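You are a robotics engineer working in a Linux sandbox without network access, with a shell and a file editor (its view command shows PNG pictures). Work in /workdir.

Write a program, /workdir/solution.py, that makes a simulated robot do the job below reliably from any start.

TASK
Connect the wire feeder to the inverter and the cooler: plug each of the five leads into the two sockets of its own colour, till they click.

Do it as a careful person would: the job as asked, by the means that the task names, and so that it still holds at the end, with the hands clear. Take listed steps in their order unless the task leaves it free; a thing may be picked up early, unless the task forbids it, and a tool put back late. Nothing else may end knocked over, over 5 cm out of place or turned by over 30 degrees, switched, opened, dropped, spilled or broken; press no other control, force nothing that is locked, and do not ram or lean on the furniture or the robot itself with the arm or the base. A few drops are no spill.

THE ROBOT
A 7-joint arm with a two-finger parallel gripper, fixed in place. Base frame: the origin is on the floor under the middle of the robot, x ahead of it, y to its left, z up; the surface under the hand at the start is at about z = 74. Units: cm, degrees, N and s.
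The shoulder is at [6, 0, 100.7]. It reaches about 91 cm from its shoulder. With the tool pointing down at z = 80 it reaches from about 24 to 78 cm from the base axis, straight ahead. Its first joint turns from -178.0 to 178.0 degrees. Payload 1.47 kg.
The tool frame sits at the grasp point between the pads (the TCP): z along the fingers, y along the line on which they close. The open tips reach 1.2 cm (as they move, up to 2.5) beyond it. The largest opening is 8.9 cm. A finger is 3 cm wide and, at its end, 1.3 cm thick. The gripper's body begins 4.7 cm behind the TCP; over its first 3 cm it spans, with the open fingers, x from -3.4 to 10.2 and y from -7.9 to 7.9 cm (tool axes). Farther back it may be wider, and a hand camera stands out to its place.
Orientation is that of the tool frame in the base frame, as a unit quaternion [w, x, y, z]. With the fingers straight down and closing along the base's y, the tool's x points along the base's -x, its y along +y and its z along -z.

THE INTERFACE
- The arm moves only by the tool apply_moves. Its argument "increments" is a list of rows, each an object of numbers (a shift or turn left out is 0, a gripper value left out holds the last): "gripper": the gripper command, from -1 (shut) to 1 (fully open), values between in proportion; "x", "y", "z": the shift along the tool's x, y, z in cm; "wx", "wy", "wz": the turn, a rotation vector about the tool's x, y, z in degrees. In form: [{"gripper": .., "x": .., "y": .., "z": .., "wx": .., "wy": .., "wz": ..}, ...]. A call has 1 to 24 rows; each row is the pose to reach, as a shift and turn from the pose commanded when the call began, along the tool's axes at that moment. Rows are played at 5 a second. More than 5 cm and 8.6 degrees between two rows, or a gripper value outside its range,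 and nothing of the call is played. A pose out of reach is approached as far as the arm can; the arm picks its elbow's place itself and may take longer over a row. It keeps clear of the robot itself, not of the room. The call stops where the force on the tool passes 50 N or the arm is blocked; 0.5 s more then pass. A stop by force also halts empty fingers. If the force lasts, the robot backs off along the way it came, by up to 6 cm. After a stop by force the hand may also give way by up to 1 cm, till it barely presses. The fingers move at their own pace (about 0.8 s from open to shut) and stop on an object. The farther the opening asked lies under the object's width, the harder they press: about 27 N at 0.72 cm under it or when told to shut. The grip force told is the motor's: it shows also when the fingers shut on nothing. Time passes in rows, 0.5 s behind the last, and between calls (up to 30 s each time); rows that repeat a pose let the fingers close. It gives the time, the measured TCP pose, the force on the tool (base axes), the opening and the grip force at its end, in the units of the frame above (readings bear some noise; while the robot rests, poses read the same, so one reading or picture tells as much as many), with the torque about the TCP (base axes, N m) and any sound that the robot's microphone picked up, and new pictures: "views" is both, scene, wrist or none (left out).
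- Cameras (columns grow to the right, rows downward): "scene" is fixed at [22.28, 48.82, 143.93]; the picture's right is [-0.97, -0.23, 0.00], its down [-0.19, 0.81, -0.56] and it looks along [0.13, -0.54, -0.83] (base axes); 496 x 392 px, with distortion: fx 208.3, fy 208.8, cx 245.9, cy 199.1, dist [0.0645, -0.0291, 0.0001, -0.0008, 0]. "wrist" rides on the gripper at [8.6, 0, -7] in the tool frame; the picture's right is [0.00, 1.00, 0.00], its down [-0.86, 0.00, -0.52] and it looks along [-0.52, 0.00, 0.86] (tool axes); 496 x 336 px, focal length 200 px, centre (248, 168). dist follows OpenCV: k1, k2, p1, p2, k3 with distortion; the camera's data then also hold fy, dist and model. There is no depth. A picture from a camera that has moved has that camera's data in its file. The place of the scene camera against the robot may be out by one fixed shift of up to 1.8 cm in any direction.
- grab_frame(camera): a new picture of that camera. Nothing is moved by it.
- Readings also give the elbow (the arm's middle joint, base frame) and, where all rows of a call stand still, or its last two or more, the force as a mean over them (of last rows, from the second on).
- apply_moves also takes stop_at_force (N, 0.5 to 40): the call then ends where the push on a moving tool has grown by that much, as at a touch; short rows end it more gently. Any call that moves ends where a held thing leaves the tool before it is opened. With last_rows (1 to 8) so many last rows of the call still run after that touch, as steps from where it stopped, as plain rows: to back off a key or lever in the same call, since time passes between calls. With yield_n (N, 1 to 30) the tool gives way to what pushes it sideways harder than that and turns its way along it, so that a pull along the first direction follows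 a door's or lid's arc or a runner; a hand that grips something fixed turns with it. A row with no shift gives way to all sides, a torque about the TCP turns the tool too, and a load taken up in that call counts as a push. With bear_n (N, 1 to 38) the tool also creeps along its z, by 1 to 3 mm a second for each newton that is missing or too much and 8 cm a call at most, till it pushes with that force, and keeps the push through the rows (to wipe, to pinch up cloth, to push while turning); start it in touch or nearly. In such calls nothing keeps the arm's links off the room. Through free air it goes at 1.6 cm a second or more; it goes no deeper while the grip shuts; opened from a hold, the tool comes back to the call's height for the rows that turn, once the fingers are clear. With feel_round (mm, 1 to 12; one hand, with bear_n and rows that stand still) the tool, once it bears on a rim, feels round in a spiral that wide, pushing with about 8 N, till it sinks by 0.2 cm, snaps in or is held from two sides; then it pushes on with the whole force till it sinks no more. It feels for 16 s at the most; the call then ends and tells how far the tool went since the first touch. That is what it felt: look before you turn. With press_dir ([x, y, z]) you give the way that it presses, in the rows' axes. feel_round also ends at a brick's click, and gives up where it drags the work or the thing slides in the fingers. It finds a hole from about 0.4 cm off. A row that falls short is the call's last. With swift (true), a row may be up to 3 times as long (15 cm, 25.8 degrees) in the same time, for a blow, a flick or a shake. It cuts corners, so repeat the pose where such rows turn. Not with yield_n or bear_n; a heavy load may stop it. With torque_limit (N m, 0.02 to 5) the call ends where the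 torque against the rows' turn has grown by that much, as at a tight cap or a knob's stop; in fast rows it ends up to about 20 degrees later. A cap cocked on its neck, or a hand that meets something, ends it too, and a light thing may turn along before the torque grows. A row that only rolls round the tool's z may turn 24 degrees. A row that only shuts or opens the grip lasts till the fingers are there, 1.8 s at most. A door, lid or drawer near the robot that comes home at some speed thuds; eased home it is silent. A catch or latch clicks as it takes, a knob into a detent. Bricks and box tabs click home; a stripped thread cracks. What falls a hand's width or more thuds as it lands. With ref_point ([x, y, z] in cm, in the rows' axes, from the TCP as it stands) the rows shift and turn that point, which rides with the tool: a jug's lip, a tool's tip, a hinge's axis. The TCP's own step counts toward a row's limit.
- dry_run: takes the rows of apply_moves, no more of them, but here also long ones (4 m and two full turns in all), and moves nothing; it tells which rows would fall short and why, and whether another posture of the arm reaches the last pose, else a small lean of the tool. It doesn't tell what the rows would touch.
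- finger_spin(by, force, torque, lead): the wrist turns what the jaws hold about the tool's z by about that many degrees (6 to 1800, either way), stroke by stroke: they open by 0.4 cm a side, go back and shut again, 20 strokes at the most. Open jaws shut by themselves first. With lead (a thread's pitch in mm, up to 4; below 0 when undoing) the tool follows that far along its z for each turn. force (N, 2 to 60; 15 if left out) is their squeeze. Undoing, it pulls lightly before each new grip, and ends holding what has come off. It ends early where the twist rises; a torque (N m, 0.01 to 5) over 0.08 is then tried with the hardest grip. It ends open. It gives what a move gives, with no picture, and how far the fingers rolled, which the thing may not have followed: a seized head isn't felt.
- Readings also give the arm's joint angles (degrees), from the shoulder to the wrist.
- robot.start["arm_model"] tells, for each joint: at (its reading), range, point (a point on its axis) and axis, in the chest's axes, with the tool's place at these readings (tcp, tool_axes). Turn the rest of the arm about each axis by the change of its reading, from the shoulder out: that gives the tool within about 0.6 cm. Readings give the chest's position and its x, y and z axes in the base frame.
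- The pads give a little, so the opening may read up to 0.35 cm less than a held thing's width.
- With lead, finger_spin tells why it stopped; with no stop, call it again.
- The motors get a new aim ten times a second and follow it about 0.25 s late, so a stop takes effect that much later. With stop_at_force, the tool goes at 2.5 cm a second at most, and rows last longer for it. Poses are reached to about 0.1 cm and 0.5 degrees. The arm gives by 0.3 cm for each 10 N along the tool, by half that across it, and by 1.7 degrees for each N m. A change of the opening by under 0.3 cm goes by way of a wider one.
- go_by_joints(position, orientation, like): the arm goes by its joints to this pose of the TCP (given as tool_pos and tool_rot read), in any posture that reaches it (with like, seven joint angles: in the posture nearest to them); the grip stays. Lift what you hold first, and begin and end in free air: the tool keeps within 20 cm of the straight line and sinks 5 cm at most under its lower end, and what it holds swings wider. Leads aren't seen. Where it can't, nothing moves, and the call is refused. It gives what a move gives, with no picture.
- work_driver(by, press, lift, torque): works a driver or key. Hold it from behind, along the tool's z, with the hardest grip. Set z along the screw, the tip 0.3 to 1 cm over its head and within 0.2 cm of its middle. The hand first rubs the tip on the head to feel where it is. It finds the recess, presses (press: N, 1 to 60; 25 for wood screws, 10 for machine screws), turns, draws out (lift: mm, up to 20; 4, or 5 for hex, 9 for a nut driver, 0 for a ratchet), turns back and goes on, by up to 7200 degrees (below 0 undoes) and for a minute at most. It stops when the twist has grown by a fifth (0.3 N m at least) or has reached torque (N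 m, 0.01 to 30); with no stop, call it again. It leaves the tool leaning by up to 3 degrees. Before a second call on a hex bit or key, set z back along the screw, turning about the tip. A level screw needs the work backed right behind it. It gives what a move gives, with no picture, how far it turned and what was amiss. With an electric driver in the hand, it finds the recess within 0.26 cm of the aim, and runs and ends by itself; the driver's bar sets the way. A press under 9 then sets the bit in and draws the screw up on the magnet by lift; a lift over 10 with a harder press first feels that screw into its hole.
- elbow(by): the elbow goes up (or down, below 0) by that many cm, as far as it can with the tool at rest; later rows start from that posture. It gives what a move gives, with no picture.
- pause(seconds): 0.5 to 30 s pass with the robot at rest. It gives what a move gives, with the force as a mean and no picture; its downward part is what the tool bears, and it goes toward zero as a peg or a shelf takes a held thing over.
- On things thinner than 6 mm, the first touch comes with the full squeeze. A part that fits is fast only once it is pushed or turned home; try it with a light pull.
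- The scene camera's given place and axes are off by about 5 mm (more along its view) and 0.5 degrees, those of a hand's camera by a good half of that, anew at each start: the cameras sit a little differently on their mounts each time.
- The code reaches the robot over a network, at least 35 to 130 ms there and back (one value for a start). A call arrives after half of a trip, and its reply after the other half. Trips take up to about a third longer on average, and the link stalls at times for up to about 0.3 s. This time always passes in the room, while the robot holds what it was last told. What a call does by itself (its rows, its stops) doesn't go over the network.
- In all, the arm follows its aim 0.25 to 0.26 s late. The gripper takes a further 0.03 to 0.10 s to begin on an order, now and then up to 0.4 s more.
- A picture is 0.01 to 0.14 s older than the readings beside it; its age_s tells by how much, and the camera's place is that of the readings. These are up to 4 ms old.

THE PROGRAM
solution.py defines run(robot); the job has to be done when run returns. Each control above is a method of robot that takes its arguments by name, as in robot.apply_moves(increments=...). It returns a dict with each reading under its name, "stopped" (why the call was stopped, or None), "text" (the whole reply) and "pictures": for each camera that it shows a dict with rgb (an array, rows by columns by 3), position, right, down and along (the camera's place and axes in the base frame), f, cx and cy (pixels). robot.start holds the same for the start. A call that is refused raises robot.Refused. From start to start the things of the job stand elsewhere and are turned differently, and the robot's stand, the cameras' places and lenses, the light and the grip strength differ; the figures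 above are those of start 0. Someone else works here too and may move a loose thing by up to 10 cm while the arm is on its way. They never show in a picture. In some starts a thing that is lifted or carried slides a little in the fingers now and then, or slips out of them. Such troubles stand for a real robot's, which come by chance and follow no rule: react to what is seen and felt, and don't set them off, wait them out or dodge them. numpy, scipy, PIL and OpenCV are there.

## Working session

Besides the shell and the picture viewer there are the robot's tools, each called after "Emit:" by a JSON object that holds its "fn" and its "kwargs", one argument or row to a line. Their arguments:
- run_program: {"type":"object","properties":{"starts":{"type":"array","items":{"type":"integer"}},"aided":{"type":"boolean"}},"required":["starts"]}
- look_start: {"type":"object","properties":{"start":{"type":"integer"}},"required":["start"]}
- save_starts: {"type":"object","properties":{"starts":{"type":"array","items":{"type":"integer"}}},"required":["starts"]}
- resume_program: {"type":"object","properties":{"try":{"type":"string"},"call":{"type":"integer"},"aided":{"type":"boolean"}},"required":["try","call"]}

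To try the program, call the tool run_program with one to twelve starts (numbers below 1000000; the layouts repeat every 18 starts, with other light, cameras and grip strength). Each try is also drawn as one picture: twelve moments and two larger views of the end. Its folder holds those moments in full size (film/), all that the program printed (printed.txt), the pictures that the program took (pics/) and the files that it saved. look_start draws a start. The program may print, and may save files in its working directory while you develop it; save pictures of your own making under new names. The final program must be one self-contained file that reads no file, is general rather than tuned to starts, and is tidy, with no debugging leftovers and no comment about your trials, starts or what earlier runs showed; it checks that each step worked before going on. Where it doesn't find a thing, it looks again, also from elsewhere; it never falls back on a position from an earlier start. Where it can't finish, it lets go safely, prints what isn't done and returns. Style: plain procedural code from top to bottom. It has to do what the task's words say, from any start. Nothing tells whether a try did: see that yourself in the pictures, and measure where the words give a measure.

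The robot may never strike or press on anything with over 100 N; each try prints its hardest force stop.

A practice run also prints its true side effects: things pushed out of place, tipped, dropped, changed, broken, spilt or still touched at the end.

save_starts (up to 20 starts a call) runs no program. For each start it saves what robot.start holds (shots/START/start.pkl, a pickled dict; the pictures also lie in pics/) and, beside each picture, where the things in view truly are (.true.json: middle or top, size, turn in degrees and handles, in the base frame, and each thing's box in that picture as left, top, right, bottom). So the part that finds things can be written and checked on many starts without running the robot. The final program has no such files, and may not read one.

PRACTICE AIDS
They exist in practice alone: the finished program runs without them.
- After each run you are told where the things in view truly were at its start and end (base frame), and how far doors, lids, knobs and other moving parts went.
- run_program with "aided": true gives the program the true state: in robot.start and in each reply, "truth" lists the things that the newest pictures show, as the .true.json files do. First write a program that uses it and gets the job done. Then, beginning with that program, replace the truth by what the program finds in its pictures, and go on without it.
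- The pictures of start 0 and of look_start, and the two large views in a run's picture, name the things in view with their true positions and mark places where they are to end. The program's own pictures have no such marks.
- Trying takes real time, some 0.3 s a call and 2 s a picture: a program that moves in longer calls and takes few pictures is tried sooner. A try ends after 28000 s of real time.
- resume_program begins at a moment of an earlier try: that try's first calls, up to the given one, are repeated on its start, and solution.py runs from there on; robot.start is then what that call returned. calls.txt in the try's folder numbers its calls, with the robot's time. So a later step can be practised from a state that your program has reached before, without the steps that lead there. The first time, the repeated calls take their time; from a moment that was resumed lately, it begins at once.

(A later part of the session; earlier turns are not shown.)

View /workdir/tmp/a.png

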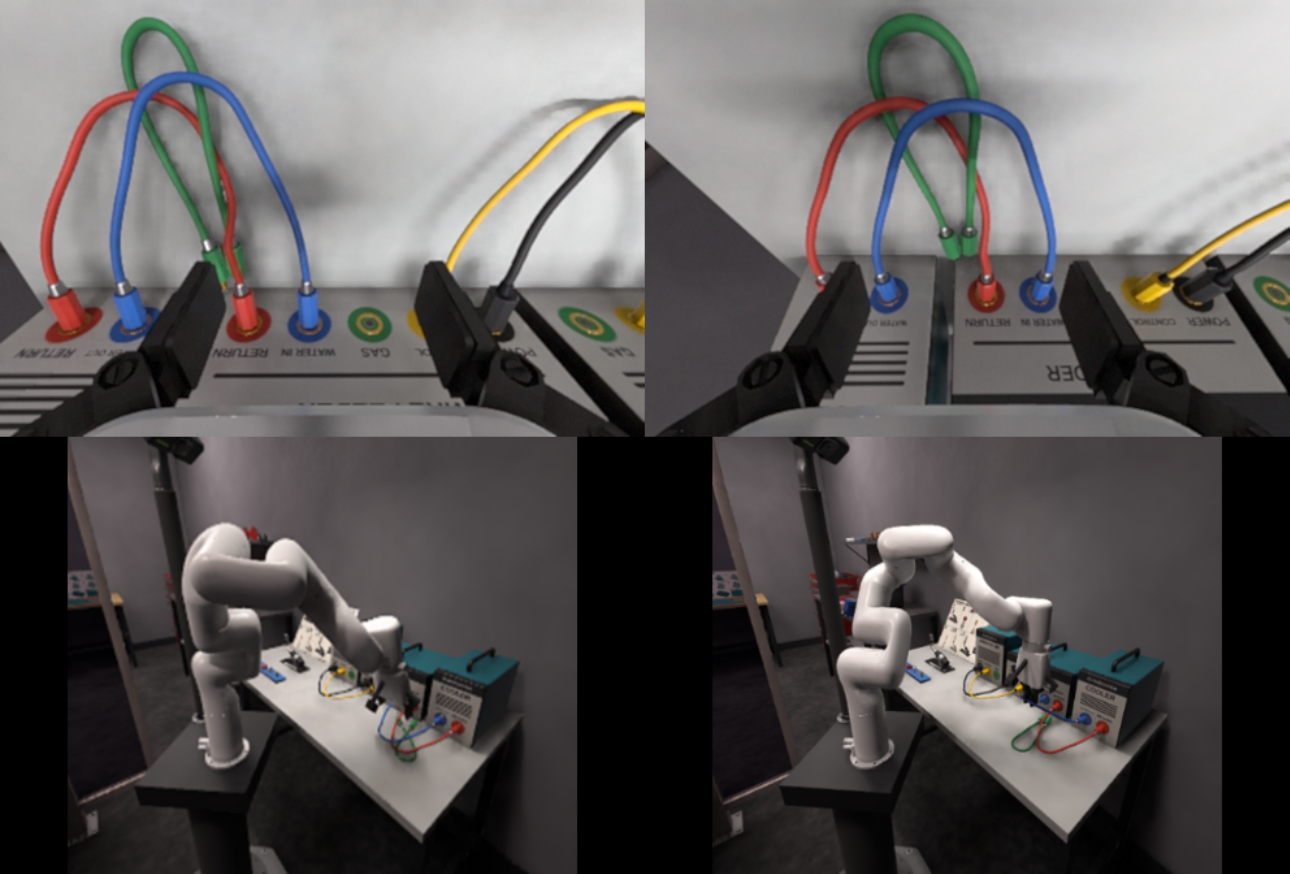

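```bash
cd /workdir && wc -l src/*.py && cat src/a_head.py src/b_arm.py src/c_pic.py
```

```text
   96 src/a_head.py
  135 src/b_arm.py
   61 src/c_pic.py
  127 src/d_sockets.py
   69 src/dev.py
  289 src/e_leads.py
  256 src/f_plan.py
  174 src/g_work.py
   44 src/h_main.py
 1251 total
"""Connect the wire feeder to the inverter and the cooler with the five coloured leads.

Units are cm, degrees and N. Points are in the base frame unless said otherwise.
"""
from itertools import combinations, permutations, product
from types import SimpleNamespace

import cv2
import numpy as np
from scipy.optimize import least_squares
from scipy.spatial.transform import Rotation

UP = np.array([0.0, 0.0, 1.0])

# The sockets from left to right, with their rough places along the machines' fronts.
SOCKETS = [("black", -31.0), ("yellow", -25.5), ("green", -20.0),
           ("black", -11.0), ("yellow", -5.5), ("green", 0.0), ("blue", 5.5), ("red", 11.0),
           ("blue", 21.2), ("red", 26.7)]
MACHINES = [(0, 1, 2), (3, 4, 5, 6, 7), (8, 9)]
SOCKET_HEIGHT = 5.0
DISC_RADIUS = 1.97
ROUGH_TABLE_Z = 74.0

# The leads, in the order in which they get least in each other's way.
COLOURS = ["black", "yellow", "green", "blue", "red"]
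HUE = {"yellow": 44, "green": 138, "blue": 221, "red": 2}
EDGE_SATURATION = {"yellow": 0.44, "green": 0.27, "blue": 0.35, "red": 0.37}
PLUG_RADIUS = {"black": 1.1, "yellow": 0.9, "green": 0.84, "blue": 0.84, "red": 0.84}
CABLE_RADIUS = {"black": 0.42, "yellow": 0.27, "green": 0.35, "blue": 0.35, "red": 0.35}
HALF_BODY = 1.88
PIN_LENGTH = 1.2
FERRULE_LENGTH = 1.15

# The hand.
FULL_OPENING = 8.9
TILT = 21.0


class Trouble(Exception):
    """A step didn't work; the text says why."""


# ---------------------------------------------------------------- geometry

def unit(v):
    return v / np.linalg.norm(v, axis=-1, keepdims=True)


def heading(yaw, pitch=0.0):
    a, b = np.radians(yaw), np.radians(pitch)
    return np.stack([np.cos(a) * np.cos(b), np.sin(a) * np.cos(b), np.sin(b) + 0 * a], axis=-1)


def yaw_of(v):
    return np.degrees(np.arctan2(v[..., 1], v[..., 0]))


def pitch_of(v):
    return np.degrees(np.arcsin(unit(v)[..., 2]))


def wrap(angle):
    return (angle + 180.0) % 360.0 - 180.0


def turn(rotation_vector):
    return cv2.Rodrigues(np.radians(np.asarray(rotation_vector, float)))[0]


def turn_between(axes_from, axes_to):
    """The rotation vector from one frame to another, in the first one's axes."""
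    return np.degrees(Rotation.from_matrix(axes_from.T @ axes_to).as_rotvec())


def tool_axes(yaw, tilt):
    """Fingers down and leaning by tilt towards yaw, with the camera behind them."""
    x, z = -heading(yaw, tilt), heading(yaw, tilt - 90.0)
    return np.column_stack([x, np.cross(z, x), z])


def bench_point(job, side, out, height):
    """The point so far right of the feeder's middle, out from the fronts and over the table."""
    side, out, height = (np.asarray(v, float)[..., None] for v in (side, out, height))
    return job.origin + side * job.right - out * job.inward + height * UP


def bench_coords(job, points):
    d = points - job.origin
    return d @ job.right, -d @ job.inward, d[..., 2]


def set_bench(job, origin, yaw):
    job.origin, job.yaw = np.asarray(origin, float), float(yaw)
    job.inward, job.right = heading(yaw), heading(yaw - 90.0)


# ---------------------------------------------------------------- the arm
# With the camera on the robot's side of the hand, the last joint is near one end of its range
# or the other. "Wind" (+1 or -1) is the end in use; changing it takes almost a full turn.

def forward(job, joints):
    """The tool's place and axes, and each joint's axis and place, at these joint angles."""
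    model = job.arm
    axes, shift = np.eye(3), np.zeros(3)
    spins, pivots = [], []
    for axis, point, rest, angle in zip(model["axis"], model["point"], model["at"], joints):
        spins.append(axes @ axis)
        pivots.append(axes @ point + shift)
        step = turn(np.multiply(axis, angle - rest))
        shift = shift + axes @ (point - step @ point)
        axes = axes @ step
    return (axes @ model["tcp"] + shift + job.chest, axes @ np.transpose(model["tool_axes"]),
            np.array(spins), np.array(pivots) + job.chest)


def azimuth(job, place):
    return yaw_of(place - job.shoulder)


def posture(job, place, axes, wind):
    """Joint angles for a pose, elbow high and far from the limits, and the strain in them."""
    low, high = np.array(job.arm["range"]).T
    toward = azimuth(job, place)
    twist = wrap(yaw_of(axes[:, 1]) - 90.0 - toward)
    swing = wind * np.clip(25.0 - wind * twist, 0.0, 50.0)
    joints = np.array([toward + swing, 25.0, -swing, 120.0, wind * 20.0 + swing, 35.0,
                       wind * min(180.0 - wind * twist, 150.0)])
    for k in range(60):
        at, at_axes, spins, pivots = forward(job, joints)
        error = np.r_[(place - at) / 30.0, cv2.Rodrigues(axes @ at_axes.T)[0].ravel()]
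        jacobian = np.vstack([np.cross(spins, at - pivots).T / 30.0, spins.T])
        inverse = jacobian.T @ np.linalg.inv(jacobian @ jacobian.T + 1e-3 * np.eye(6))
        wish = 0.5 * (np.clip((low + 30 - joints) / 30, 0, None) ** 2
                      - np.clip((joints - high + 30) / 30, 0, None) ** 2)
        wish[:3] += np.cross(spins[:3], pivots[3] - pivots[:3])[:, 2] / 300.0
        step = inverse @ error + (k < 50) * (wish - inverse @ jacobian @ wish)
        step *= 0.2 / max(np.abs(step).max(), 0.2)
        joints = np.clip(joints + np.degrees(step), low + 4, high - 4)
    if np.abs(error).max() > 0.004:
        return joints, np.inf
    return joints, max(0.0, 25.0 - min((joints - low).min(), (high - joints).min()))


def take_reading(job, reply):
    w, x, y, z = reply["tool_rot"]
    job.reply = reply
    job.place = np.array(reply["tool_pos"], float)
    job.axes = Rotation.from_quat([x, y, z, w]).as_matrix()
    job.wind = 1 if reply["joint angles"][6] > 0 else -1
    job.heard += str(reply.get("heard") or "").replace(",", " ").split()


def grip_command(opening):
    return float(np.clip(2.0 * opening / FULL_OPENING - 1.0, -1.0, 1.0))


def rows_along(job, poses, step=4.5, degrees=8.0):
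    """Rows that lead in straight lines from the present pose through these poses."""
    rows, place, axes = [], job.place, job.axes
    for next_place, next_axes in poses:
        swing = turn_between(axes, next_axes)
        count = int(max(np.linalg.norm(next_place - place) / step,
                        np.linalg.norm(swing) / degrees)) + 1
        for part in np.arange(1, count + 1) / count:
            shift = job.axes.T @ (place + part * (next_place - place) - job.place)
            spin = turn_between(job.axes, axes @ turn(part * swing))
            rows.append(dict(zip(("x", "y", "z", "wx", "wy", "wz"), map(float, np.r_[shift, spin]))))
        place, axes = next_place, next_axes
    return rows


def play(job, rows, **options):
    """Play rows; True if they ran to their end."""
    take_reading(job, job.robot.apply_moves(increments=rows, **options))
    return not job.reply["stopped"] and "out of reach" not in job.reply["text"]


def move(job, place, axes, step=4.5, opening=None, **options):
    """Move the tool in a straight line; True if it got there."""
    while True:
        rows = rows_along(job, [(place, axes)], step)
        if opening is not None:
            rows[0]["gripper"] = grip_command(opening)
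        if len(rows) <= 24:
            return play(job, rows, **options)
        if not play(job, rows[:24], **options):
            return False


def within_reach(job, poses):
    rows = rows_along(job, poses, step=100.0, degrees=45.0)
    return "fall short" not in job.robot.dry_run(increments=rows)["text"]


def set_fingers(job, opening):
    play(job, [{"gripper": grip_command(opening)}])


def go_by_joints(job, place, axes, wind):
    x, y, z, w = Rotation.from_matrix(axes).as_quat()
    joints, _ = posture(job, place, axes, wind)
    try:
        take_reading(job, job.robot.go_by_joints(
            position=place.tolist(), orientation=[float(v) for v in (w, x, y, z)],
            like=joints.tolist()))
    except job.robot.Refused as refusal:
        raise Trouble(f"the arm can't change its posture: {refusal}")


def home_pose(job, toward, wind):
    """A pose near the robot and higher than the machines."""
    place = job.shoulder + 32.0 * heading(toward)
    place[2] = job.origin[2] + 36.0
    return place, tool_axes(toward + 20.0 * wind, 5.0)


def rewind(job, toward, wind):
    """Sort out the arm's posture, high over the bench, for work in this direction."""
    place, axes = home_pose(job, azimuth(job, job.place), job.wind)
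    if not move(job, place, axes) and job.place[2] < job.origin[2] + 20.0:
        move(job, job.place + UP * (job.origin[2] + 24.0 - job.place[2]), job.axes)
    go_by_joints(job, *home_pose(job, toward, wind), wind)


def travel(job, place, axes, wind, **options):
    """Take the empty hand through free air to a pose, changing posture first if need be."""
    if wind != job.wind or not within_reach(job, [(place, axes)]):
        rewind(job, azimuth(job, place), wind)
    return move(job, place, axes, **options)


# ---------------------------------------------------------------- pictures

def colour_maps(view):
    """For each lead's colour a map that is 1 on it, 0.5 at its edge and 0 off it."""
    image = view.rgb.astype(np.float32)
    top = image.max(axis=2)
    grey = (image.min(axis=2) > 0.67 * top) & (top < 245)
    grey &= top >= np.percentile(top[grey], 65)
    view.image = image / np.median(image[grey], axis=0)
    hue, saturation, value = cv2.split(cv2.cvtColor(view.image, cv2.COLOR_RGB2HSV))
    view.maps = {}
    for colour, middle in HUE.items():
        near = np.clip((30.0 - np.abs(wrap(hue - middle))) / 10.0, 0, 1)
        strong = np.clip(0.5 + 0.9 * (saturation / EDGE_SATURATION[colour] - 1.0), 0, 1)
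        view.maps[colour] = near * strong * np.clip((value - 0.1) / 0.08, 0, 1)
    ground = cv2.blur(cv2.morphologyEx(cv2.blur(view.image.min(axis=2), (3, 3)), cv2.MORPH_CLOSE,
                                       np.ones((71, 71), np.uint8)), (21, 21))
    view.shade, view.saturation = value / np.maximum(ground, 0.05), saturation
    dark = np.clip(0.5 + (0.52 - view.shade) / 0.36, 0, 1)
    view.maps["black"] = dark * (1.0 - np.maximum.reduce(list(view.maps.values())))


def mount_camera(view, mount):
    """Correct the camera's given pose by the error of its mounting (shift, turn)."""
    view.place = view.given_place + view.given_axes @ mount[:3]
    view.axes = view.given_axes @ turn(mount[3:])


def project(view, points):
    """Pixels (column, row) of points, and their depths."""
    local = (points - view.place) @ view.axes
    depth = np.maximum(local[..., 2], 0.01)
    return view.centre + view.focal * local[..., :2] / depth[..., None], depth


def sample(image, pixels, outside=0.0):
    flat = np.clip(pixels, -9.0, 9999.0).reshape(-1, 2).astype(np.float32)
    grid = np.resize(flat, (len(flat) // 1024 + 1, 1024, 2))
    values = cv2.remap(image, grid, None, cv2.INTER_LINEAR, borderValue=(outside,) * 3)
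    return values.reshape((-1,) + image.shape[2:])[:len(flat)].reshape(pixels.shape[:-1] + image.shape[2:])


def make_view(job, reply):
    shot = reply["pictures"]["wrist"]
    view = SimpleNamespace(
        rgb=shot["rgb"], focal=shot["f"], centre=np.array([shot["cx"], shot["cy"]]),
        given_place=np.array(shot["position"], float),
        given_axes=np.column_stack([shot["right"], shot["down"], shot["along"]]),
        tool_place=job.place, tool_axes=job.axes, opening=reply["grip_width"])
    mount_camera(view, job.mount)
    colour_maps(view)
    return view


def look_from(job, place, axes, wind):
    """A picture from this pose of the tool, with the fingers wide open."""
    travel(job, place, axes, wind, opening=FULL_OPENING)
    play(job, [{}], views="wrist")
    return make_view(job, job.reply)
```

```bash
cd /workdir && cat src/f_plan.py
```

```text
# ---------------------------------------------------------------- looking over the bench

SURVEY = [(-24, 12, 21, -6), (-9, 21, 21, 8), (9, 11, 22, -8), (25, 20, 21, 5)]


def bench_view(job, side, out, height, tilt):
    place = bench_point(job, side, out, height)
    yaw = job.yaw + max(0.0, wrap(azimuth(job, place) - job.yaw))
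    return look_from(job, place, tool_axes(yaw, tilt), 1)


def survey_views(job):
    """Pictures of the whole bench, beginning at the end nearer to the hand."""
    poses = SURVEY if bench_coords(job, job.place)[0] < 0 else SURVEY[::-1]
    return [bench_view(job, *pose) for pose in poses]


def close_views(job, point):
    """Pictures of one spot from its left, its right and the robot's side."""
    side, out, _ = bench_coords(job, point)
    side, out = np.clip(side, -25.0, 28.0), np.clip(out, 10.0, 18.0)
    poses = [(side - 8, out + 1, 14, -4), (side, out + 6, 12, 20), (side + 8, out + 1, 14, -4)]
    return [bench_view(job, *pose) for pose in (poses if bench_coords(job, job.place)[0] < side else poses[::-1])]


def sockets_of(colour):
    return [k for k, (name, _) in enumerate(SOCKETS) if name == colour]


def free_sockets(job, colour):
    return [k for k in sockets_of(colour) if k not in job.plugged]


def read_scene(job, views, colours):
    """What lies on the bench, and the loose plugs of these colours."""
    for view in views:
        label_view(job, view)
    hull = carve(job, views, (-50.0, job.table_end + 1.0), (0.0, job.table_depth + 1.0))
    plugs = {colour: find_plugs(job, views, hull, colour, len(free_sockets(job, colour)))
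             for colour in colours if free_sockets(job, colour)}
    return SimpleNamespace(views=views, matter=hull.points[hull.sure], labels=hull.labels[hull.sure], plugs=plugs)


# ---------------------------------------------------------------- planning grasps
# A cost of 1 is about as bad as a finger's edge brushing a cable, 10 as landing squarely on one.

def distance_to_path(points, path):
    """Each point's distance from a line through the path's points."""
    starts, steps = path[:-1], np.diff(path, axis=0)
    offsets = points[:, None] - starts
    share = np.clip((offsets * steps).sum(axis=-1) / np.maximum((steps ** 2).sum(axis=-1), 1e-9), 0, 1)
    return np.linalg.norm(offsets - share[..., None] * steps, axis=-1).min(axis=1)


def obstacles(scene, plug, within):
    """The matter near a plug that is neither the plug nor its own end of the cable."""
    near = np.linalg.norm(scene.matter - plug.centre, axis=1) < within
    points, own = scene.matter[near], scene.labels[near] == label_of(plug.colour)
    along = (points - plug.centre) @ plug.direction
    beside = np.linalg.norm(np.cross(points - plug.centre, plug.direction), axis=1)
    body = (np.abs(along) < HALF_BODY + 0.6) & (beside < PLUG_RADIUS[plug.colour] + np.where(own, 0.6, 0.25))
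    ends = (np.abs(along) < HALF_BODY + 1.6) & (beside < 0.8)
    cable = distance_to_path(points, np.vstack([plug.centre, plug.cable])) < np.where(own, 0.95, 0.55)
    return points[~(body | ends | cable)]


def clash(points, place, axes, opening):
    """The cost of what is in the way of the hand as it comes to this pose along its own axis."""
    x, y, z = ((points - place) @ axes).T
    from_tip, beside = finger_reach(opening) - z, np.abs(y) - opening / 2.0
    fingers = np.minimum.reduce([1.7 - np.abs(x), 1.5 - beside, from_tip + 0.1])
    knuckles = np.minimum(1.9 - np.abs(x), np.interp(from_tip, (2.5, 4.5, 7.0), (0.0, 2.8, 4.0)) - np.abs(beside))
    camera = np.minimum.reduce([x - 5.0, 10.6 - x, 3.0 - np.abs(y), -5.8 - z])
    return (np.clip(fingers / 0.6, 0, 1).sum() / 4.0
            + np.clip(np.maximum(knuckles, camera) / 0.6, 0, 1).sum() / 25.0)


def history_cost(job, place):
    """The cost of gripping again where it has failed before."""
    return 12.0 * sum(np.linalg.norm(place - failed) < 1.8 for failed in job.failed_grasps)


def hand_is_clear(job, place, axes, opening):
    """Whether the hand keeps off the machines' fronts and the things left of the leads."""
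    wide = opening / 2.0 + 1.4
    corners = np.vstack([box_corners((-1.5, 1.5), (-wide, wide), (2.5,)), box_corners((-2, 2), (-7, 7), (-4.7,)),
                         box_corners((-3.4,), (-4.5, 4.5), (-4.7,)), box_corners((-5.5,), (-2, 2), (-8,)),
                         box_corners((10.2,), (-3, 3), (-6.3, -10))])
    side, out, height = bench_coords(job, place + corners @ axes.T)
    return out.min() > 0.3 and (side + 0.3 * height).min() > -42.5 and height[4:].min() > 1.5


def grip_pose(job, point, yaw, tilt):
    """The pose at which the pads take a point, as deep in the fingers as the table lets them."""
    axes = tool_axes(yaw, tilt)
    lowest = job.origin[2] + 0.12 + 1.5 * abs(axes[2, 0]) - 2.47 * axes[2, 2]
    depth = np.clip((lowest - point[2]) / -axes[2, 2], 1.6, 2.3)
    place = point - depth * axes[:, 2]
    place[2] = max(place[2], lowest)
    return place, axes


def wrist_choices(job, point, yaw):
    """For each wind that can serve, by how much the hand must be askew to this heading."""
    twist = wrap(yaw - azimuth(job, point))
    askew = {wind: wind * max(0.0, -14.0 - wind * twist) for wind in (1, -1)}
    return [(wind, angle) for wind, angle in askew.items() if abs(angle) < 28.0]


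def plug_grasps(job, scene, plug):
    """The best way to grip a plug's body for each wind."""
    points, grasps = obstacles(scene, plug, 16.0), []
    yaw, pitch = yaw_of(plug.direction), pitch_of(plug.direction)
    for wind, askew in wrist_choices(job, plug.centre, yaw):
        ways = []
        for back, aside, lean, gap in product((0.5, 1.0, 1.5, 2.0), (0.0, -0.25, 0.25), (TILT, TILT + 8), (1.1, 0.7)):
            opening = 2 * PLUG_RADIUS[plug.colour] + gap + abs(askew) / 15.0
            point = plug.centre - back * plug.direction + aside * heading(yaw + 90.0)
            place, axes = grip_pose(job, point, yaw + askew, lean + pitch)
            if abs(aside) < gap / 2 - 0.25 and hand_is_clear(job, place, axes, opening):
                cost = (clash(points, place, axes, opening) + 0.8 * (back - 0.5) ** 2 + abs(aside) * 2
                        + (lean - TILT) / 10 + (1.1 - gap) * 2 + abs(askew) / 8 + history_cost(job, place))
                ways.append(SimpleNamespace(plug=plug, place=place, axes=axes, opening=opening, wind=wind,
                                            width=2 * PLUG_RADIUS[plug.colour], cost=cost, on_body=True))
        grasps += sorted(ways, key=lambda way: way.cost)[:1]
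    return grasps


def cable_grasps(job, scene, plug):
    """Ways to grip the cable behind a plug, to drag the plug out of a tight spot."""
    points, grasps = obstacles(scene, plug, 26.0), []
    width = 2 * CABLE_RADIUS[plug.colour]
    for k in range(1, len(plug.cable) - 2):
        yaw = yaw_of(plug.cable[k - 1] - plug.cable[k + 1])
        for flip, tilt in product((0.0, 180.0), (0.0, 12.0)):
            for wind, askew in wrist_choices(job, plug.cable[k], yaw + flip):
                opening = width + 1.1 + abs(askew) / 15.0
                place, axes = grip_pose(job, plug.cable[k], yaw + flip + askew, tilt)
                twist = abs(wrap(yaw + flip - azimuth(job, place)))
                if twist < 120.0 and hand_is_clear(job, place, axes, opening):
                    cost = clash(points, place, axes, opening) + 0.3 * k + abs(askew) / 8 + tilt / 12 + twist / 90
                    grasps.append(SimpleNamespace(plug=plug, place=place, axes=axes, opening=opening, wind=wind,
                                                  width=width, cost=cost + 1.0 + history_cost(job, place), on_body=False))
    return grasps


def holding(grasp, place, axes):
    """Where the plug is in the tool's frame once the fingers have shut at this pose."""
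    centre, direction = (grasp.plug.centre - place) @ axes, grasp.plug.direction @ axes
    if grasp.on_body:
        centre[1] = direction[1] = 0.0
    direction = unit(direction)
    return SimpleNamespace(centre=centre, direction=direction, tip=centre + (HALF_BODY + PIN_LENGTH) * direction,
                           lean=np.degrees(np.arctan2(direction[2], -direction[0])))


def socket_pose(job, held, socket, depth, roll, pitch=0.0):
    """The tool's pose with the held plug's pin so deep in a socket (below 0: before it)."""
    axes = turn(roll * job.inward) @ tool_axes(job.yaw, held.lean + pitch)
    return job.sockets[socket] + depth * job.inward - axes @ held.tip, axes


def best_plugging(job, scene, plug, socket):
    """The cheapest grasp with which a plug can go into a socket, or None.

    Rolling the hand about the plug lets the last joint serve a little beyond its range.
    """
    grasps = []
    for grasp in plug_grasps(job, scene, plug):
        twist = grasp.wind * wrap(job.yaw - azimuth(job, job.sockets[socket]))
        grasp.roll = grasp.wind * np.clip(0.8 * (6.0 - twist), 0.0, 22.0)
        grasp.cost += abs(grasp.roll) / 10 + max(0.0, -16.0 - twist) / 3
        if twist > -29.0:
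            grasps.append(grasp)
    return min(grasps, key=lambda grasp: grasp.cost, default=None)


def best_shifting(job, scene, plug):
    """The cheapest grasp by which a plug can be moved elsewhere, or None."""
    for grasp in sorted(plug_grasps(job, scene, plug) + cable_grasps(job, scene, plug), key=lambda way: way.cost):
        if np.isfinite(posture(job, grasp.place, grasp.axes, grasp.wind)[1]):
            return grasp
    return None


def clear_spot(job, scene, grasp, held, socket):
    """The tool's pose that lays the held plug where it is easy to take up for its socket."""
    plug = grasp.plug
    points = obstacles(scene, plug, 45.0)
    side, out, _ = bench_coords(job, plug.centre)
    askew = wrap(job.yaw - yaw_of(plug.direction))
    spots = []
    for to_side, to_out, share in product(side + np.arange(-12.0, 13.0, 1.5), np.arange(8.0, 23.0, 1.5), (0.0, 0.5, 1.0)):
        centre = bench_point(job, to_side, to_out, PLUG_RADIUS[plug.colour])
        near = points[np.abs(points - centre).max(axis=1) < 8.0]
        axes = turn(np.clip(share * askew, -70.0, 70.0) * UP) @ grasp.axes
        yaw = yaw_of(axes @ held.direction)
        place = centre - axes @ held.centre
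        place[2] = grasp.place[2] + centre[2] - plug.centre[2] if grasp.on_body else grasp.place[2]
        wrist = grasp.wind * wrap(yaw_of(axes[:, 1]) - 90.0 - azimuth(job, place))
        if -35.0 < to_side < job.table_end - 4.0 and wrist > -22.0 and hand_is_clear(job, place, axes, grasp.opening):
            cost = (clash(near, *grip_pose(job, centre - heading(yaw), yaw, TILT), grasp.opening + 2.0)
                    + clash(near, *grip_pose(job, centre + heading(yaw), yaw, 0.0), 0.0)
                    + clash(points, place, axes, grasp.opening) / 2 + abs(wrap(yaw - job.yaw)) / 15
                    + np.hypot(to_side - side, to_out - out) / 5 + abs(to_side - SOCKETS[socket][1]) / 8)
            spots.append((cost, place, axes))
    return min(spots, key=lambda spot: spot[0], default=(0.0, grasp.place, grasp.axes))[1:]


# ---------------------------------------------------------------- choosing what to do next

def loop_path(job, colour):
    """Roughly where a lead hangs, seen from above, once both its plugs are in."""
    left, right = (SOCKETS[k][1] for k in sockets_of(colour))
    angles, radius = np.linspace(0.0, np.pi, 9), (right - left) / 2.0
    sides = np.r_[left, left + radius * (1.0 - np.cos(angles)), right]
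    return bench_point(job, sides, np.r_[0.0, 19.0 - radius * (1.0 - np.sin(angles)), 0.0], 1.0)


def pairings(job, scene, colour):
    """A lead's loose plugs, each with its socket and the cost of taking it across its partner."""
    plugs, sockets = scene.plugs[colour], free_sockets(job, colour)
    if len(plugs) < 2:
        return [(plug, min(sockets, key=lambda k: np.linalg.norm(job.sockets[k] - plug.centre)), 6.0 * (len(sockets) - 1))
                for plug in plugs]
    length = min(len(plug.cable) for plug in plugs)
    rightward = np.cross(plugs[0].direction + plugs[1].direction, UP)
    left, right = sorted(plugs, key=lambda plug: plug.cable[length - 1] @ rightward)
    crossing = (SOCKETS[sockets[0]][1] - bench_coords(job, right.centre)[0],
                bench_coords(job, left.centre)[0] - SOCKETS[sockets[1]][1])
    return [(plug, socket, np.clip(6.0 + gap, 0.0, 12.0)) for plug, socket, gap in zip((left, right), sockets, crossing)]


def choose_plug(job, scene):
    """The plug and socket to do next: a begun lead first, else the one that hinders the rest least."""
    ways = {}
    for colour in scene.plugs:
        for plug, socket, cost in pairings(job, scene, colour):
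            grasp = best_plugging(job, scene, plug, socket)
            ways.setdefault(colour, []).append((cost + (min(grasp.cost, 15.0) if grasp else 15.0), plug, socket, cost))
    if not ways:
        return None

    def hindrance(first, later):
        covered = [8.0 * np.exp(-(distance_to_path(plug.centre[None], loop_path(job, first))[0] / 3.0) ** 2)
                   for _, plug, _, _ in ways[later]]
        return min(cover + way[3] for cover, way in zip(covered, ways[later])) - min(way[3] for way in ways[later]) + 0.25 * sum(covered)

    def order_cost(order):
        return (min(way[0] for way in ways[order[0]]) + 3.0 * job.setbacks[order[0]]
                - 25.0 * (len(free_sockets(job, order[0])) == 1)
                + sum(costs[pair] for pair in combinations(order, 2)))

    costs = {pair: hindrance(*pair) for pair in permutations(ways, 2)}
    colour = min(permutations(ways), key=order_cost)[0]
    return min(ways[colour], key=lambda way: way[0])[1:3]
```

```bash
cd /workdir && cat src/g_work.py src/h_main.py src/dev.py; cat lg.sh build.sh
```

```text
# ---------------------------------------------------------------- handling the plugs

CARRY_HEIGHT = 8.0


def over_bench(job, place, out, height):
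    """A place, moved away from the fronts and up to be at least so far out and so high."""
    side, now_out, now_height = bench_coords(job, place)
    return bench_point(job, side, max(out, now_out), max(height, now_height))


def backed_off(job, place, axes):
    """The place back along the tool at which the fingertips are over all the leads."""
    return place - axes[:, 2] * max(job.origin[2] + 11.0 - place[2], 5.0) / -axes[2, 2]


def relax(job):
    """Give way until the tool hardly presses."""
    for _ in range(4):
        play(job, [{}] * 2)
        force = np.array(job.reply.get("mean force", job.reply["wrist_force"]))
        if np.linalg.norm(force) < 4.0:
            return
        play(job, rows_along(job, [(job.place + 0.03 * force, job.axes)]))


def let_go(job, opening):
    """Open the fingers a little and take the hand up and away from the fronts."""
    relax(job)
    set_fingers(job, opening)
    move(job, backed_off(job, job.place, job.axes), job.axes, step=2.0)
    move(job, over_bench(job, job.place, 12.0, 14.0), job.axes)


def approach(job, grasp, later_poses):
    """Bring the hand over a grasp, in a posture that reaches it and the poses that follow."""
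    hover = backed_off(job, grasp.place, grasp.axes)
    above = over_bench(job, hover, 12.0, 13.0)
    poses = [(hover, grasp.axes), (grasp.place, grasp.axes)] + later_poses
    travel(job, above, grasp.axes, grasp.wind)
    if not within_reach(job, poses):
        rewind(job, azimuth(job, above), grasp.wind)
        move(job, above, grasp.axes)
        if not within_reach(job, poses):
            job.failed_grasps.append(grasp.place)
            raise Trouble("the arm doesn't reach all the way")
    move(job, hover, grasp.axes)
    play(job, [{}], views="wrist")
    view = make_view(job, job.reply)
    label_view(job, view)
    plug = grasp.plug
    if plug_scores([view], plug.colour, plug.centre[None], plug.direction[None])[0] < -0.15:
        move(job, above, grasp.axes)
        raise Trouble("the plug is no longer where it was")


def take(job, grasp):
    """Go down and grip; gives how the plug is held and whether firmly enough to plug it in."""
    set_fingers(job, grasp.opening)
    move(job, grasp.place, grasp.axes, step=1.5, stop_at_force=6.0)
    short = (grasp.place - job.place) @ grasp.axes[:, 2]
    if short < 1.1:
        set_fingers(job, 0.0)
        play(job, [{}] * 2)
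    if short >= 1.1 or not 0.4 * grasp.width < job.reply["grip_width"] < grasp.width + 1.0:
        width = job.reply["grip_width"]
        let_go(job, grasp.opening)
        job.failed_grasps.append(grasp.place)
        raise Trouble(f"no grip: the fingers stopped {short:.1f} cm short and {width:.1f} cm apart")
    firm = grasp.on_body and short < 0.45 and abs(job.reply["grip_width"] - grasp.width) < 0.3
    return holding(grasp, job.place, job.axes), firm


def carry(job, grasp, poses, force=6.0):
    """Take the held lead through these poses, stopping if it snags or slips out."""
    width = job.reply["grip_width"]
    for place, axes in poses:
        arrived = move(job, place, axes, step=2.0, stop_at_force=force)
        for elbow_drop in (0.0, 5.0):
            if not arrived and not job.reply["stopped"]:
                if elbow_drop:
                    take_reading(job, job.robot.elbow(by=-elbow_drop))
                arrived = move(job, place, axes, step=2.0, stop_at_force=force)
        if job.reply["grip_width"] < width - 0.4 or "left the tool" in str(job.reply["stopped"]):
            let_go(job, grasp.opening)
            raise Trouble("it slipped out of the fingers")
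        if not arrived:
            return False
    return True


def lifted(job, place, axes, held):
    """This pose of the tool, raised to carry the held plug over the other leads."""
    return over_bench(job, place, 7.0, CARRY_HEIGHT - (axes @ held.centre)[2]), axes


def lay_down(job, scene, grasp, held, socket):
    """Put the held plug down on a clear spot."""
    place, axes = clear_spot(job, scene, grasp, held, socket)
    carry(job, grasp, [lifted(job, job.place, job.axes, held), lifted(job, place, axes, held)])
    if np.linalg.norm((job.place - place)[:2]) > 1.5:
        place, axes = np.r_[job.place[:2], place[2]], job.axes
    carry(job, grasp, [(place, axes)], force=4.0)
    let_go(job, grasp.opening)


def push_home(job, grasp, held, socket):
    """Push the pin into the socket, feeling round for the hole; True once it has clicked."""
    for pitch, spiral in ((-1.0, 6.0), (-7.0, 9.0), (6.0, 9.0)):
        if not carry(job, grasp, [socket_pose(job, held, socket, -0.6, grasp.roll, pitch)], force=8.0):
            relax(job)
        job.heard = []
        play(job, [{}] * 5, bear_n=22.0, feel_round=spiral, press_dir=(job.inward @ job.axes).tolist())
        if "snap" in job.heard:
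            return True
        relax(job)
        move(job, job.place - 1.8 * job.inward, job.axes, step=1.0)
    return False


def plug_in(job, scene, grasp, socket):
    """Take a plug to its socket and click it in."""
    held = holding(grasp, grasp.place, grasp.axes)
    front, axes = socket_pose(job, held, socket, -3.5, grasp.roll)
    approach(job, grasp, [lifted(job, grasp.place, grasp.axes, held), lifted(job, front, axes, held),
                          socket_pose(job, held, socket, 2.0, grasp.roll)])
    held, firm = take(job, grasp)
    if not firm:
        why = "the grip is poor"
    elif not carry(job, grasp, [lifted(job, job.place, job.axes, held), lifted(job, front, axes, held),
                                socket_pose(job, held, socket, -1.5, grasp.roll)]):
        why = "the lead is held back on the way"
    elif not push_home(job, grasp, held, socket):
        why = "it doesn't click"
    else:
        job.plugged.add(socket)
        return let_go(job, grasp.width + 1.2)
    lay_down(job, scene, grasp, held, socket)
    raise Trouble(why)


def shift_plug(job, scene, plug, socket):
    """Move a plug that can't be taken as it lies to a better spot."""
    grasp = best_shifting(job, scene, plug)
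    if grasp is None:
        raise Trouble("there is no room for the fingers")
    approach(job, grasp, [])
    held, _ = take(job, grasp)
    lay_down(job, scene, grasp, held, socket)


def work_on(job, views, plug, socket):
    """Look closely at a plug, then plug it in or, if it lies badly, move it."""
    colour = plug.colour
    scene = read_scene(job, views + close_views(job, plug.centre), [colour])
    again = [other for other in scene.plugs[colour] if np.linalg.norm(other.centre - plug.centre) < 2.0]
    if not again:
        raise Trouble("the plug isn't there at a closer look")
    plug = again[0]
    grasp = best_plugging(job, scene, plug, socket)
    if grasp is None or grasp.cost > 11.0 + 4.0 * job.shifts[colour]:
        job.shifts[colour] += 1
        shift_plug(job, scene, plug, socket)
    else:
        plug_in(job, scene, grasp, socket)
        job.setbacks[colour] = job.shifts[colour] = 0


def check_plugged(job, views):
    """Strike off the sockets whose plugs are no longer seen in them."""
    for socket in sorted(job.plugged):
        if not is_seated(job, views, socket):
            print(f"The {SOCKETS[socket][0]} plug has come out of its socket.")
            job.plugged.remove(socket)


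# ---------------------------------------------------------------- the job

MOST_ROUNDS = 20


def connect_leads(job):
    """Look, deal with one plug, and look again, until all are seen to be in."""
    for _ in range(MOST_ROUNDS):
        views = survey_views(job)
        if job.table_end is None:
            measure_table(job, views)
        for view in views:
            label_view(job, view)
        check_plugged(job, views)
        if len(job.plugged) == len(SOCKETS):
            return
        choice = choose_plug(job, read_scene(job, views, COLOURS))
        if choice is None:
            print("No loose plug is in sight.")
            continue
        plug, socket = choice
        try:
            work_on(job, views, plug, socket)
        except Trouble as trouble:
            print(f"The {plug.colour} plug: {trouble}.")
            job.setbacks[plug.colour] += 1


def run(robot):
    job = SimpleNamespace(robot=robot, arm=robot.start["arm_model"], chest=np.array(robot.start["chest position"]),
                          mount=np.zeros(6), heard=[], plugged=set(), table_end=None, failed_grasps=[],
                          setbacks=dict.fromkeys(COLOURS, 0), shifts=dict.fromkeys(COLOURS, 0))
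    job.shoulder = job.chest + job.arm["point"][0]
    set_bench(job, ROUGH_TABLE_Z * UP, 0.0)
    take_reading(job, robot.start)
    try:
        find_sockets(job)
        connect_leads(job)
    except Trouble as trouble:
        print(f"Stopping: {trouble}.")
    missing = [SOCKETS[k][0] for k in range(len(SOCKETS)) if k not in job.plugged]
    print("Not plugged in: " + ", ".join(missing) + "." if missing else "All ten plugs clicked in.")


# ---- development wrapper
import pickle, time, traceback, zlib
np.set_printoptions(precision=1, suppress=True, linewidth=200)
DUMP, LOGF, VIEWS, JOB = [], open('log.txt', 'w'), [], []
def log(*a):
    print('%6.1f' % (JOB[0].reply['clock'] if JOB else 0), *a, file=LOGF, flush=True)
def bc(p): return np.array(bench_coords(JOB[0], np.asarray(p, float)))
def pl(p): return '%s %s y%.0f p%.0f s%.2f f%.2f n%d' % (p.colour, bc(p.centre), wrap(yaw_of(p.direction) - JOB[0].yaw), pitch_of(p.direction), p.score, p.fit, len(p.cable))
def gr(g): return 'None' if g is None else 'cost %.1f wind %d open %.1f body %d roll %s at %s' % (g.cost, g.wind, g.opening, g.on_body, getattr(g, 'roll', None), bc(g.place))
def around(name, after=None, before=None):
    old = globals()[name]
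    def new(*a, **k):
        if before: before(*a, **k)
        try:
            r = old(*a, **k)
        except Trouble as t:
            if name in ('work_on',): log('!! TROUBLE', t)
            raise
        if after: after(r, *a, **k)
        return r
    globals()[name] = new
def _view(v, job, reply):
    if not JOB: JOB.append(job)
    v.truth = reply.get('truth'); v.n = len(VIEWS)
    VIEWS.append({**{k: x for k, x in vars(v).items() if k in ('focal','centre','given_place','given_axes','tool_place','tool_axes','opening','truth')}, 'png': cv2.imencode('.png', v.rgb)[1], 'clock': reply['clock']})
around('make_view', _view)
def _scene(s, job, views, colours):
    DUMP.append(dict(clock=job.reply['clock'], colours=list(colours), views=[v.n for v in views], call=CALLS[0],
        job=pickle.loads(pickle.dumps({k: v for k, v in vars(job).items() if k not in ('robot', 'reply')}))))
    log('scene', len(DUMP) - 1, 'call', CALLS[0], 'pics', [v.n for v in views], 'plugged', sorted(job.plugged))
    T = {(t['name'], tuple(t['centre'])): t for v in views for t in (v.truth or []) if 'plug' in t['name']}
    for c, ps in s.plugs.items():
        if len(ps) < len(free_sockets(job, c)): log('    MISSING', c)
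        for p in ps:
            ts = [t for t in T.values() if t['name'] == c + ' plug']; e = ''
            if ts:
                t = min(ts, key=lambda t: np.linalg.norm(t['centre'] - p.centre)); d = p.centre - t['centre']
                err = np.r_[d @ p.direction, d @ np.cross(UP, p.direction), d[2], (yaw_of(p.direction) - t['yaw']) % 180 - 90, abs(pitch_of(p.direction)) - abs(t['tilt'] - 90)]
                e = 'err %s' % err
                if np.abs(err[:3]).max() > .45 or np.abs(err[3:]).max() > 6: e += ' BAD'
            if len(colours) == 1 or 'BAD' in e: log('   ', pl(p), e)
around('read_scene', _scene)
around('work_on', before=lambda job, views, plug, socket: log('== work', pl(plug), '-> socket', socket))
around('plug_in', before=lambda job, scene, g, socket: log('  plug_in', gr(g)))
around('best_shifting', lambda g, job, scene, plug: log('  shifting', gr(g)))
around('clear_spot', lambda r, *a: log('  spot', bc(r[0])))
around('take', lambda r, job, g: log('  took', job.reply['grip_width'], 'firm', r[1], 'lean %.0f' % r[0].lean, 'short %.2f' % ((g.place - job.place) @ g.axes[:, 2])))
around('rewind', before=lambda job, toward, wind: log('  rewind', wind))
around('push_home', lambda r, job, g, held, socket: log('  pushed', r, 'tip err', np.round(np.array([job.right, job.inward, UP]) @ (job.place + job.axes @ held.tip - job.sockets[socket]), 2).tolist()))
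_print = print
def print(*a, **k): _print(*a, **k) if 'file' in k else log('PRINT', *a)
CALLS, TRACK = [0], []
def _reading(r, job, reply):
    CALLS[0] += 1
    TRACK.append((reply['clock'], reply['tool_pos'], reply['joint angles'], reply['wrist_force'], reply['grip_width']))
    if JOB and not (reply.get('heard') == 'snap' and 'sank' in str(reply.get('stopped'))) and (reply.get('stopped') or reply.get('heard') or 'out of reach' in reply.get('text', '')):
        log('     .', str(reply.get('stopped'))[:70], reply.get('heard') or '', 'REACH' * ('out of reach' in reply['text']), bc(job.place), 'F', reply['wrist_force'], 'w', reply['grip_width'], *([np.round(reply['joint angles']).astype(int).tolist()] if 'out of reach' in reply['text'] else []))
around('take_reading', _reading)
_run = run
def run(robot):
    try:
        _run(robot)
    except Exception:
        log(traceback.format_exc()); raise
    finally:
        log('END plugged', sorted(JOB[0].plugged))
        pickle.dump(dict(track=TRACK, scenes=DUMP, views=VIEWS, job={k: v for k, v in vars(JOB[0]).items() if k not in ('robot', 'reply')}), open('dump.pkl', 'wb'))
# lg.sh run from to
awk -v a=$2 -v b=$3 '$1+0>=a && $1+0<=b' runs/$1/log.txt | grep -v "BAD\|seated?\|MISSING\|PRINT" | sed 's/stopped in row [0-9]*: //; s/the force on the tool changed by as much as was aske/FORCE/; s/ pics \[[0-9, ]*\]//; s/ call [0-9]*//; s/  */ /g' | cut -c1-150
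#!/bin/sh
cd /workdir
if [ "$1" = final ]; then cat src/[a-z]_*.py > solution.py; else cat src/[a-z]_*.py src/dev.py > solution.py; fi
python -m pyflakes solution.py 2>/dev/null | head; python -m py_compile solution.py
```

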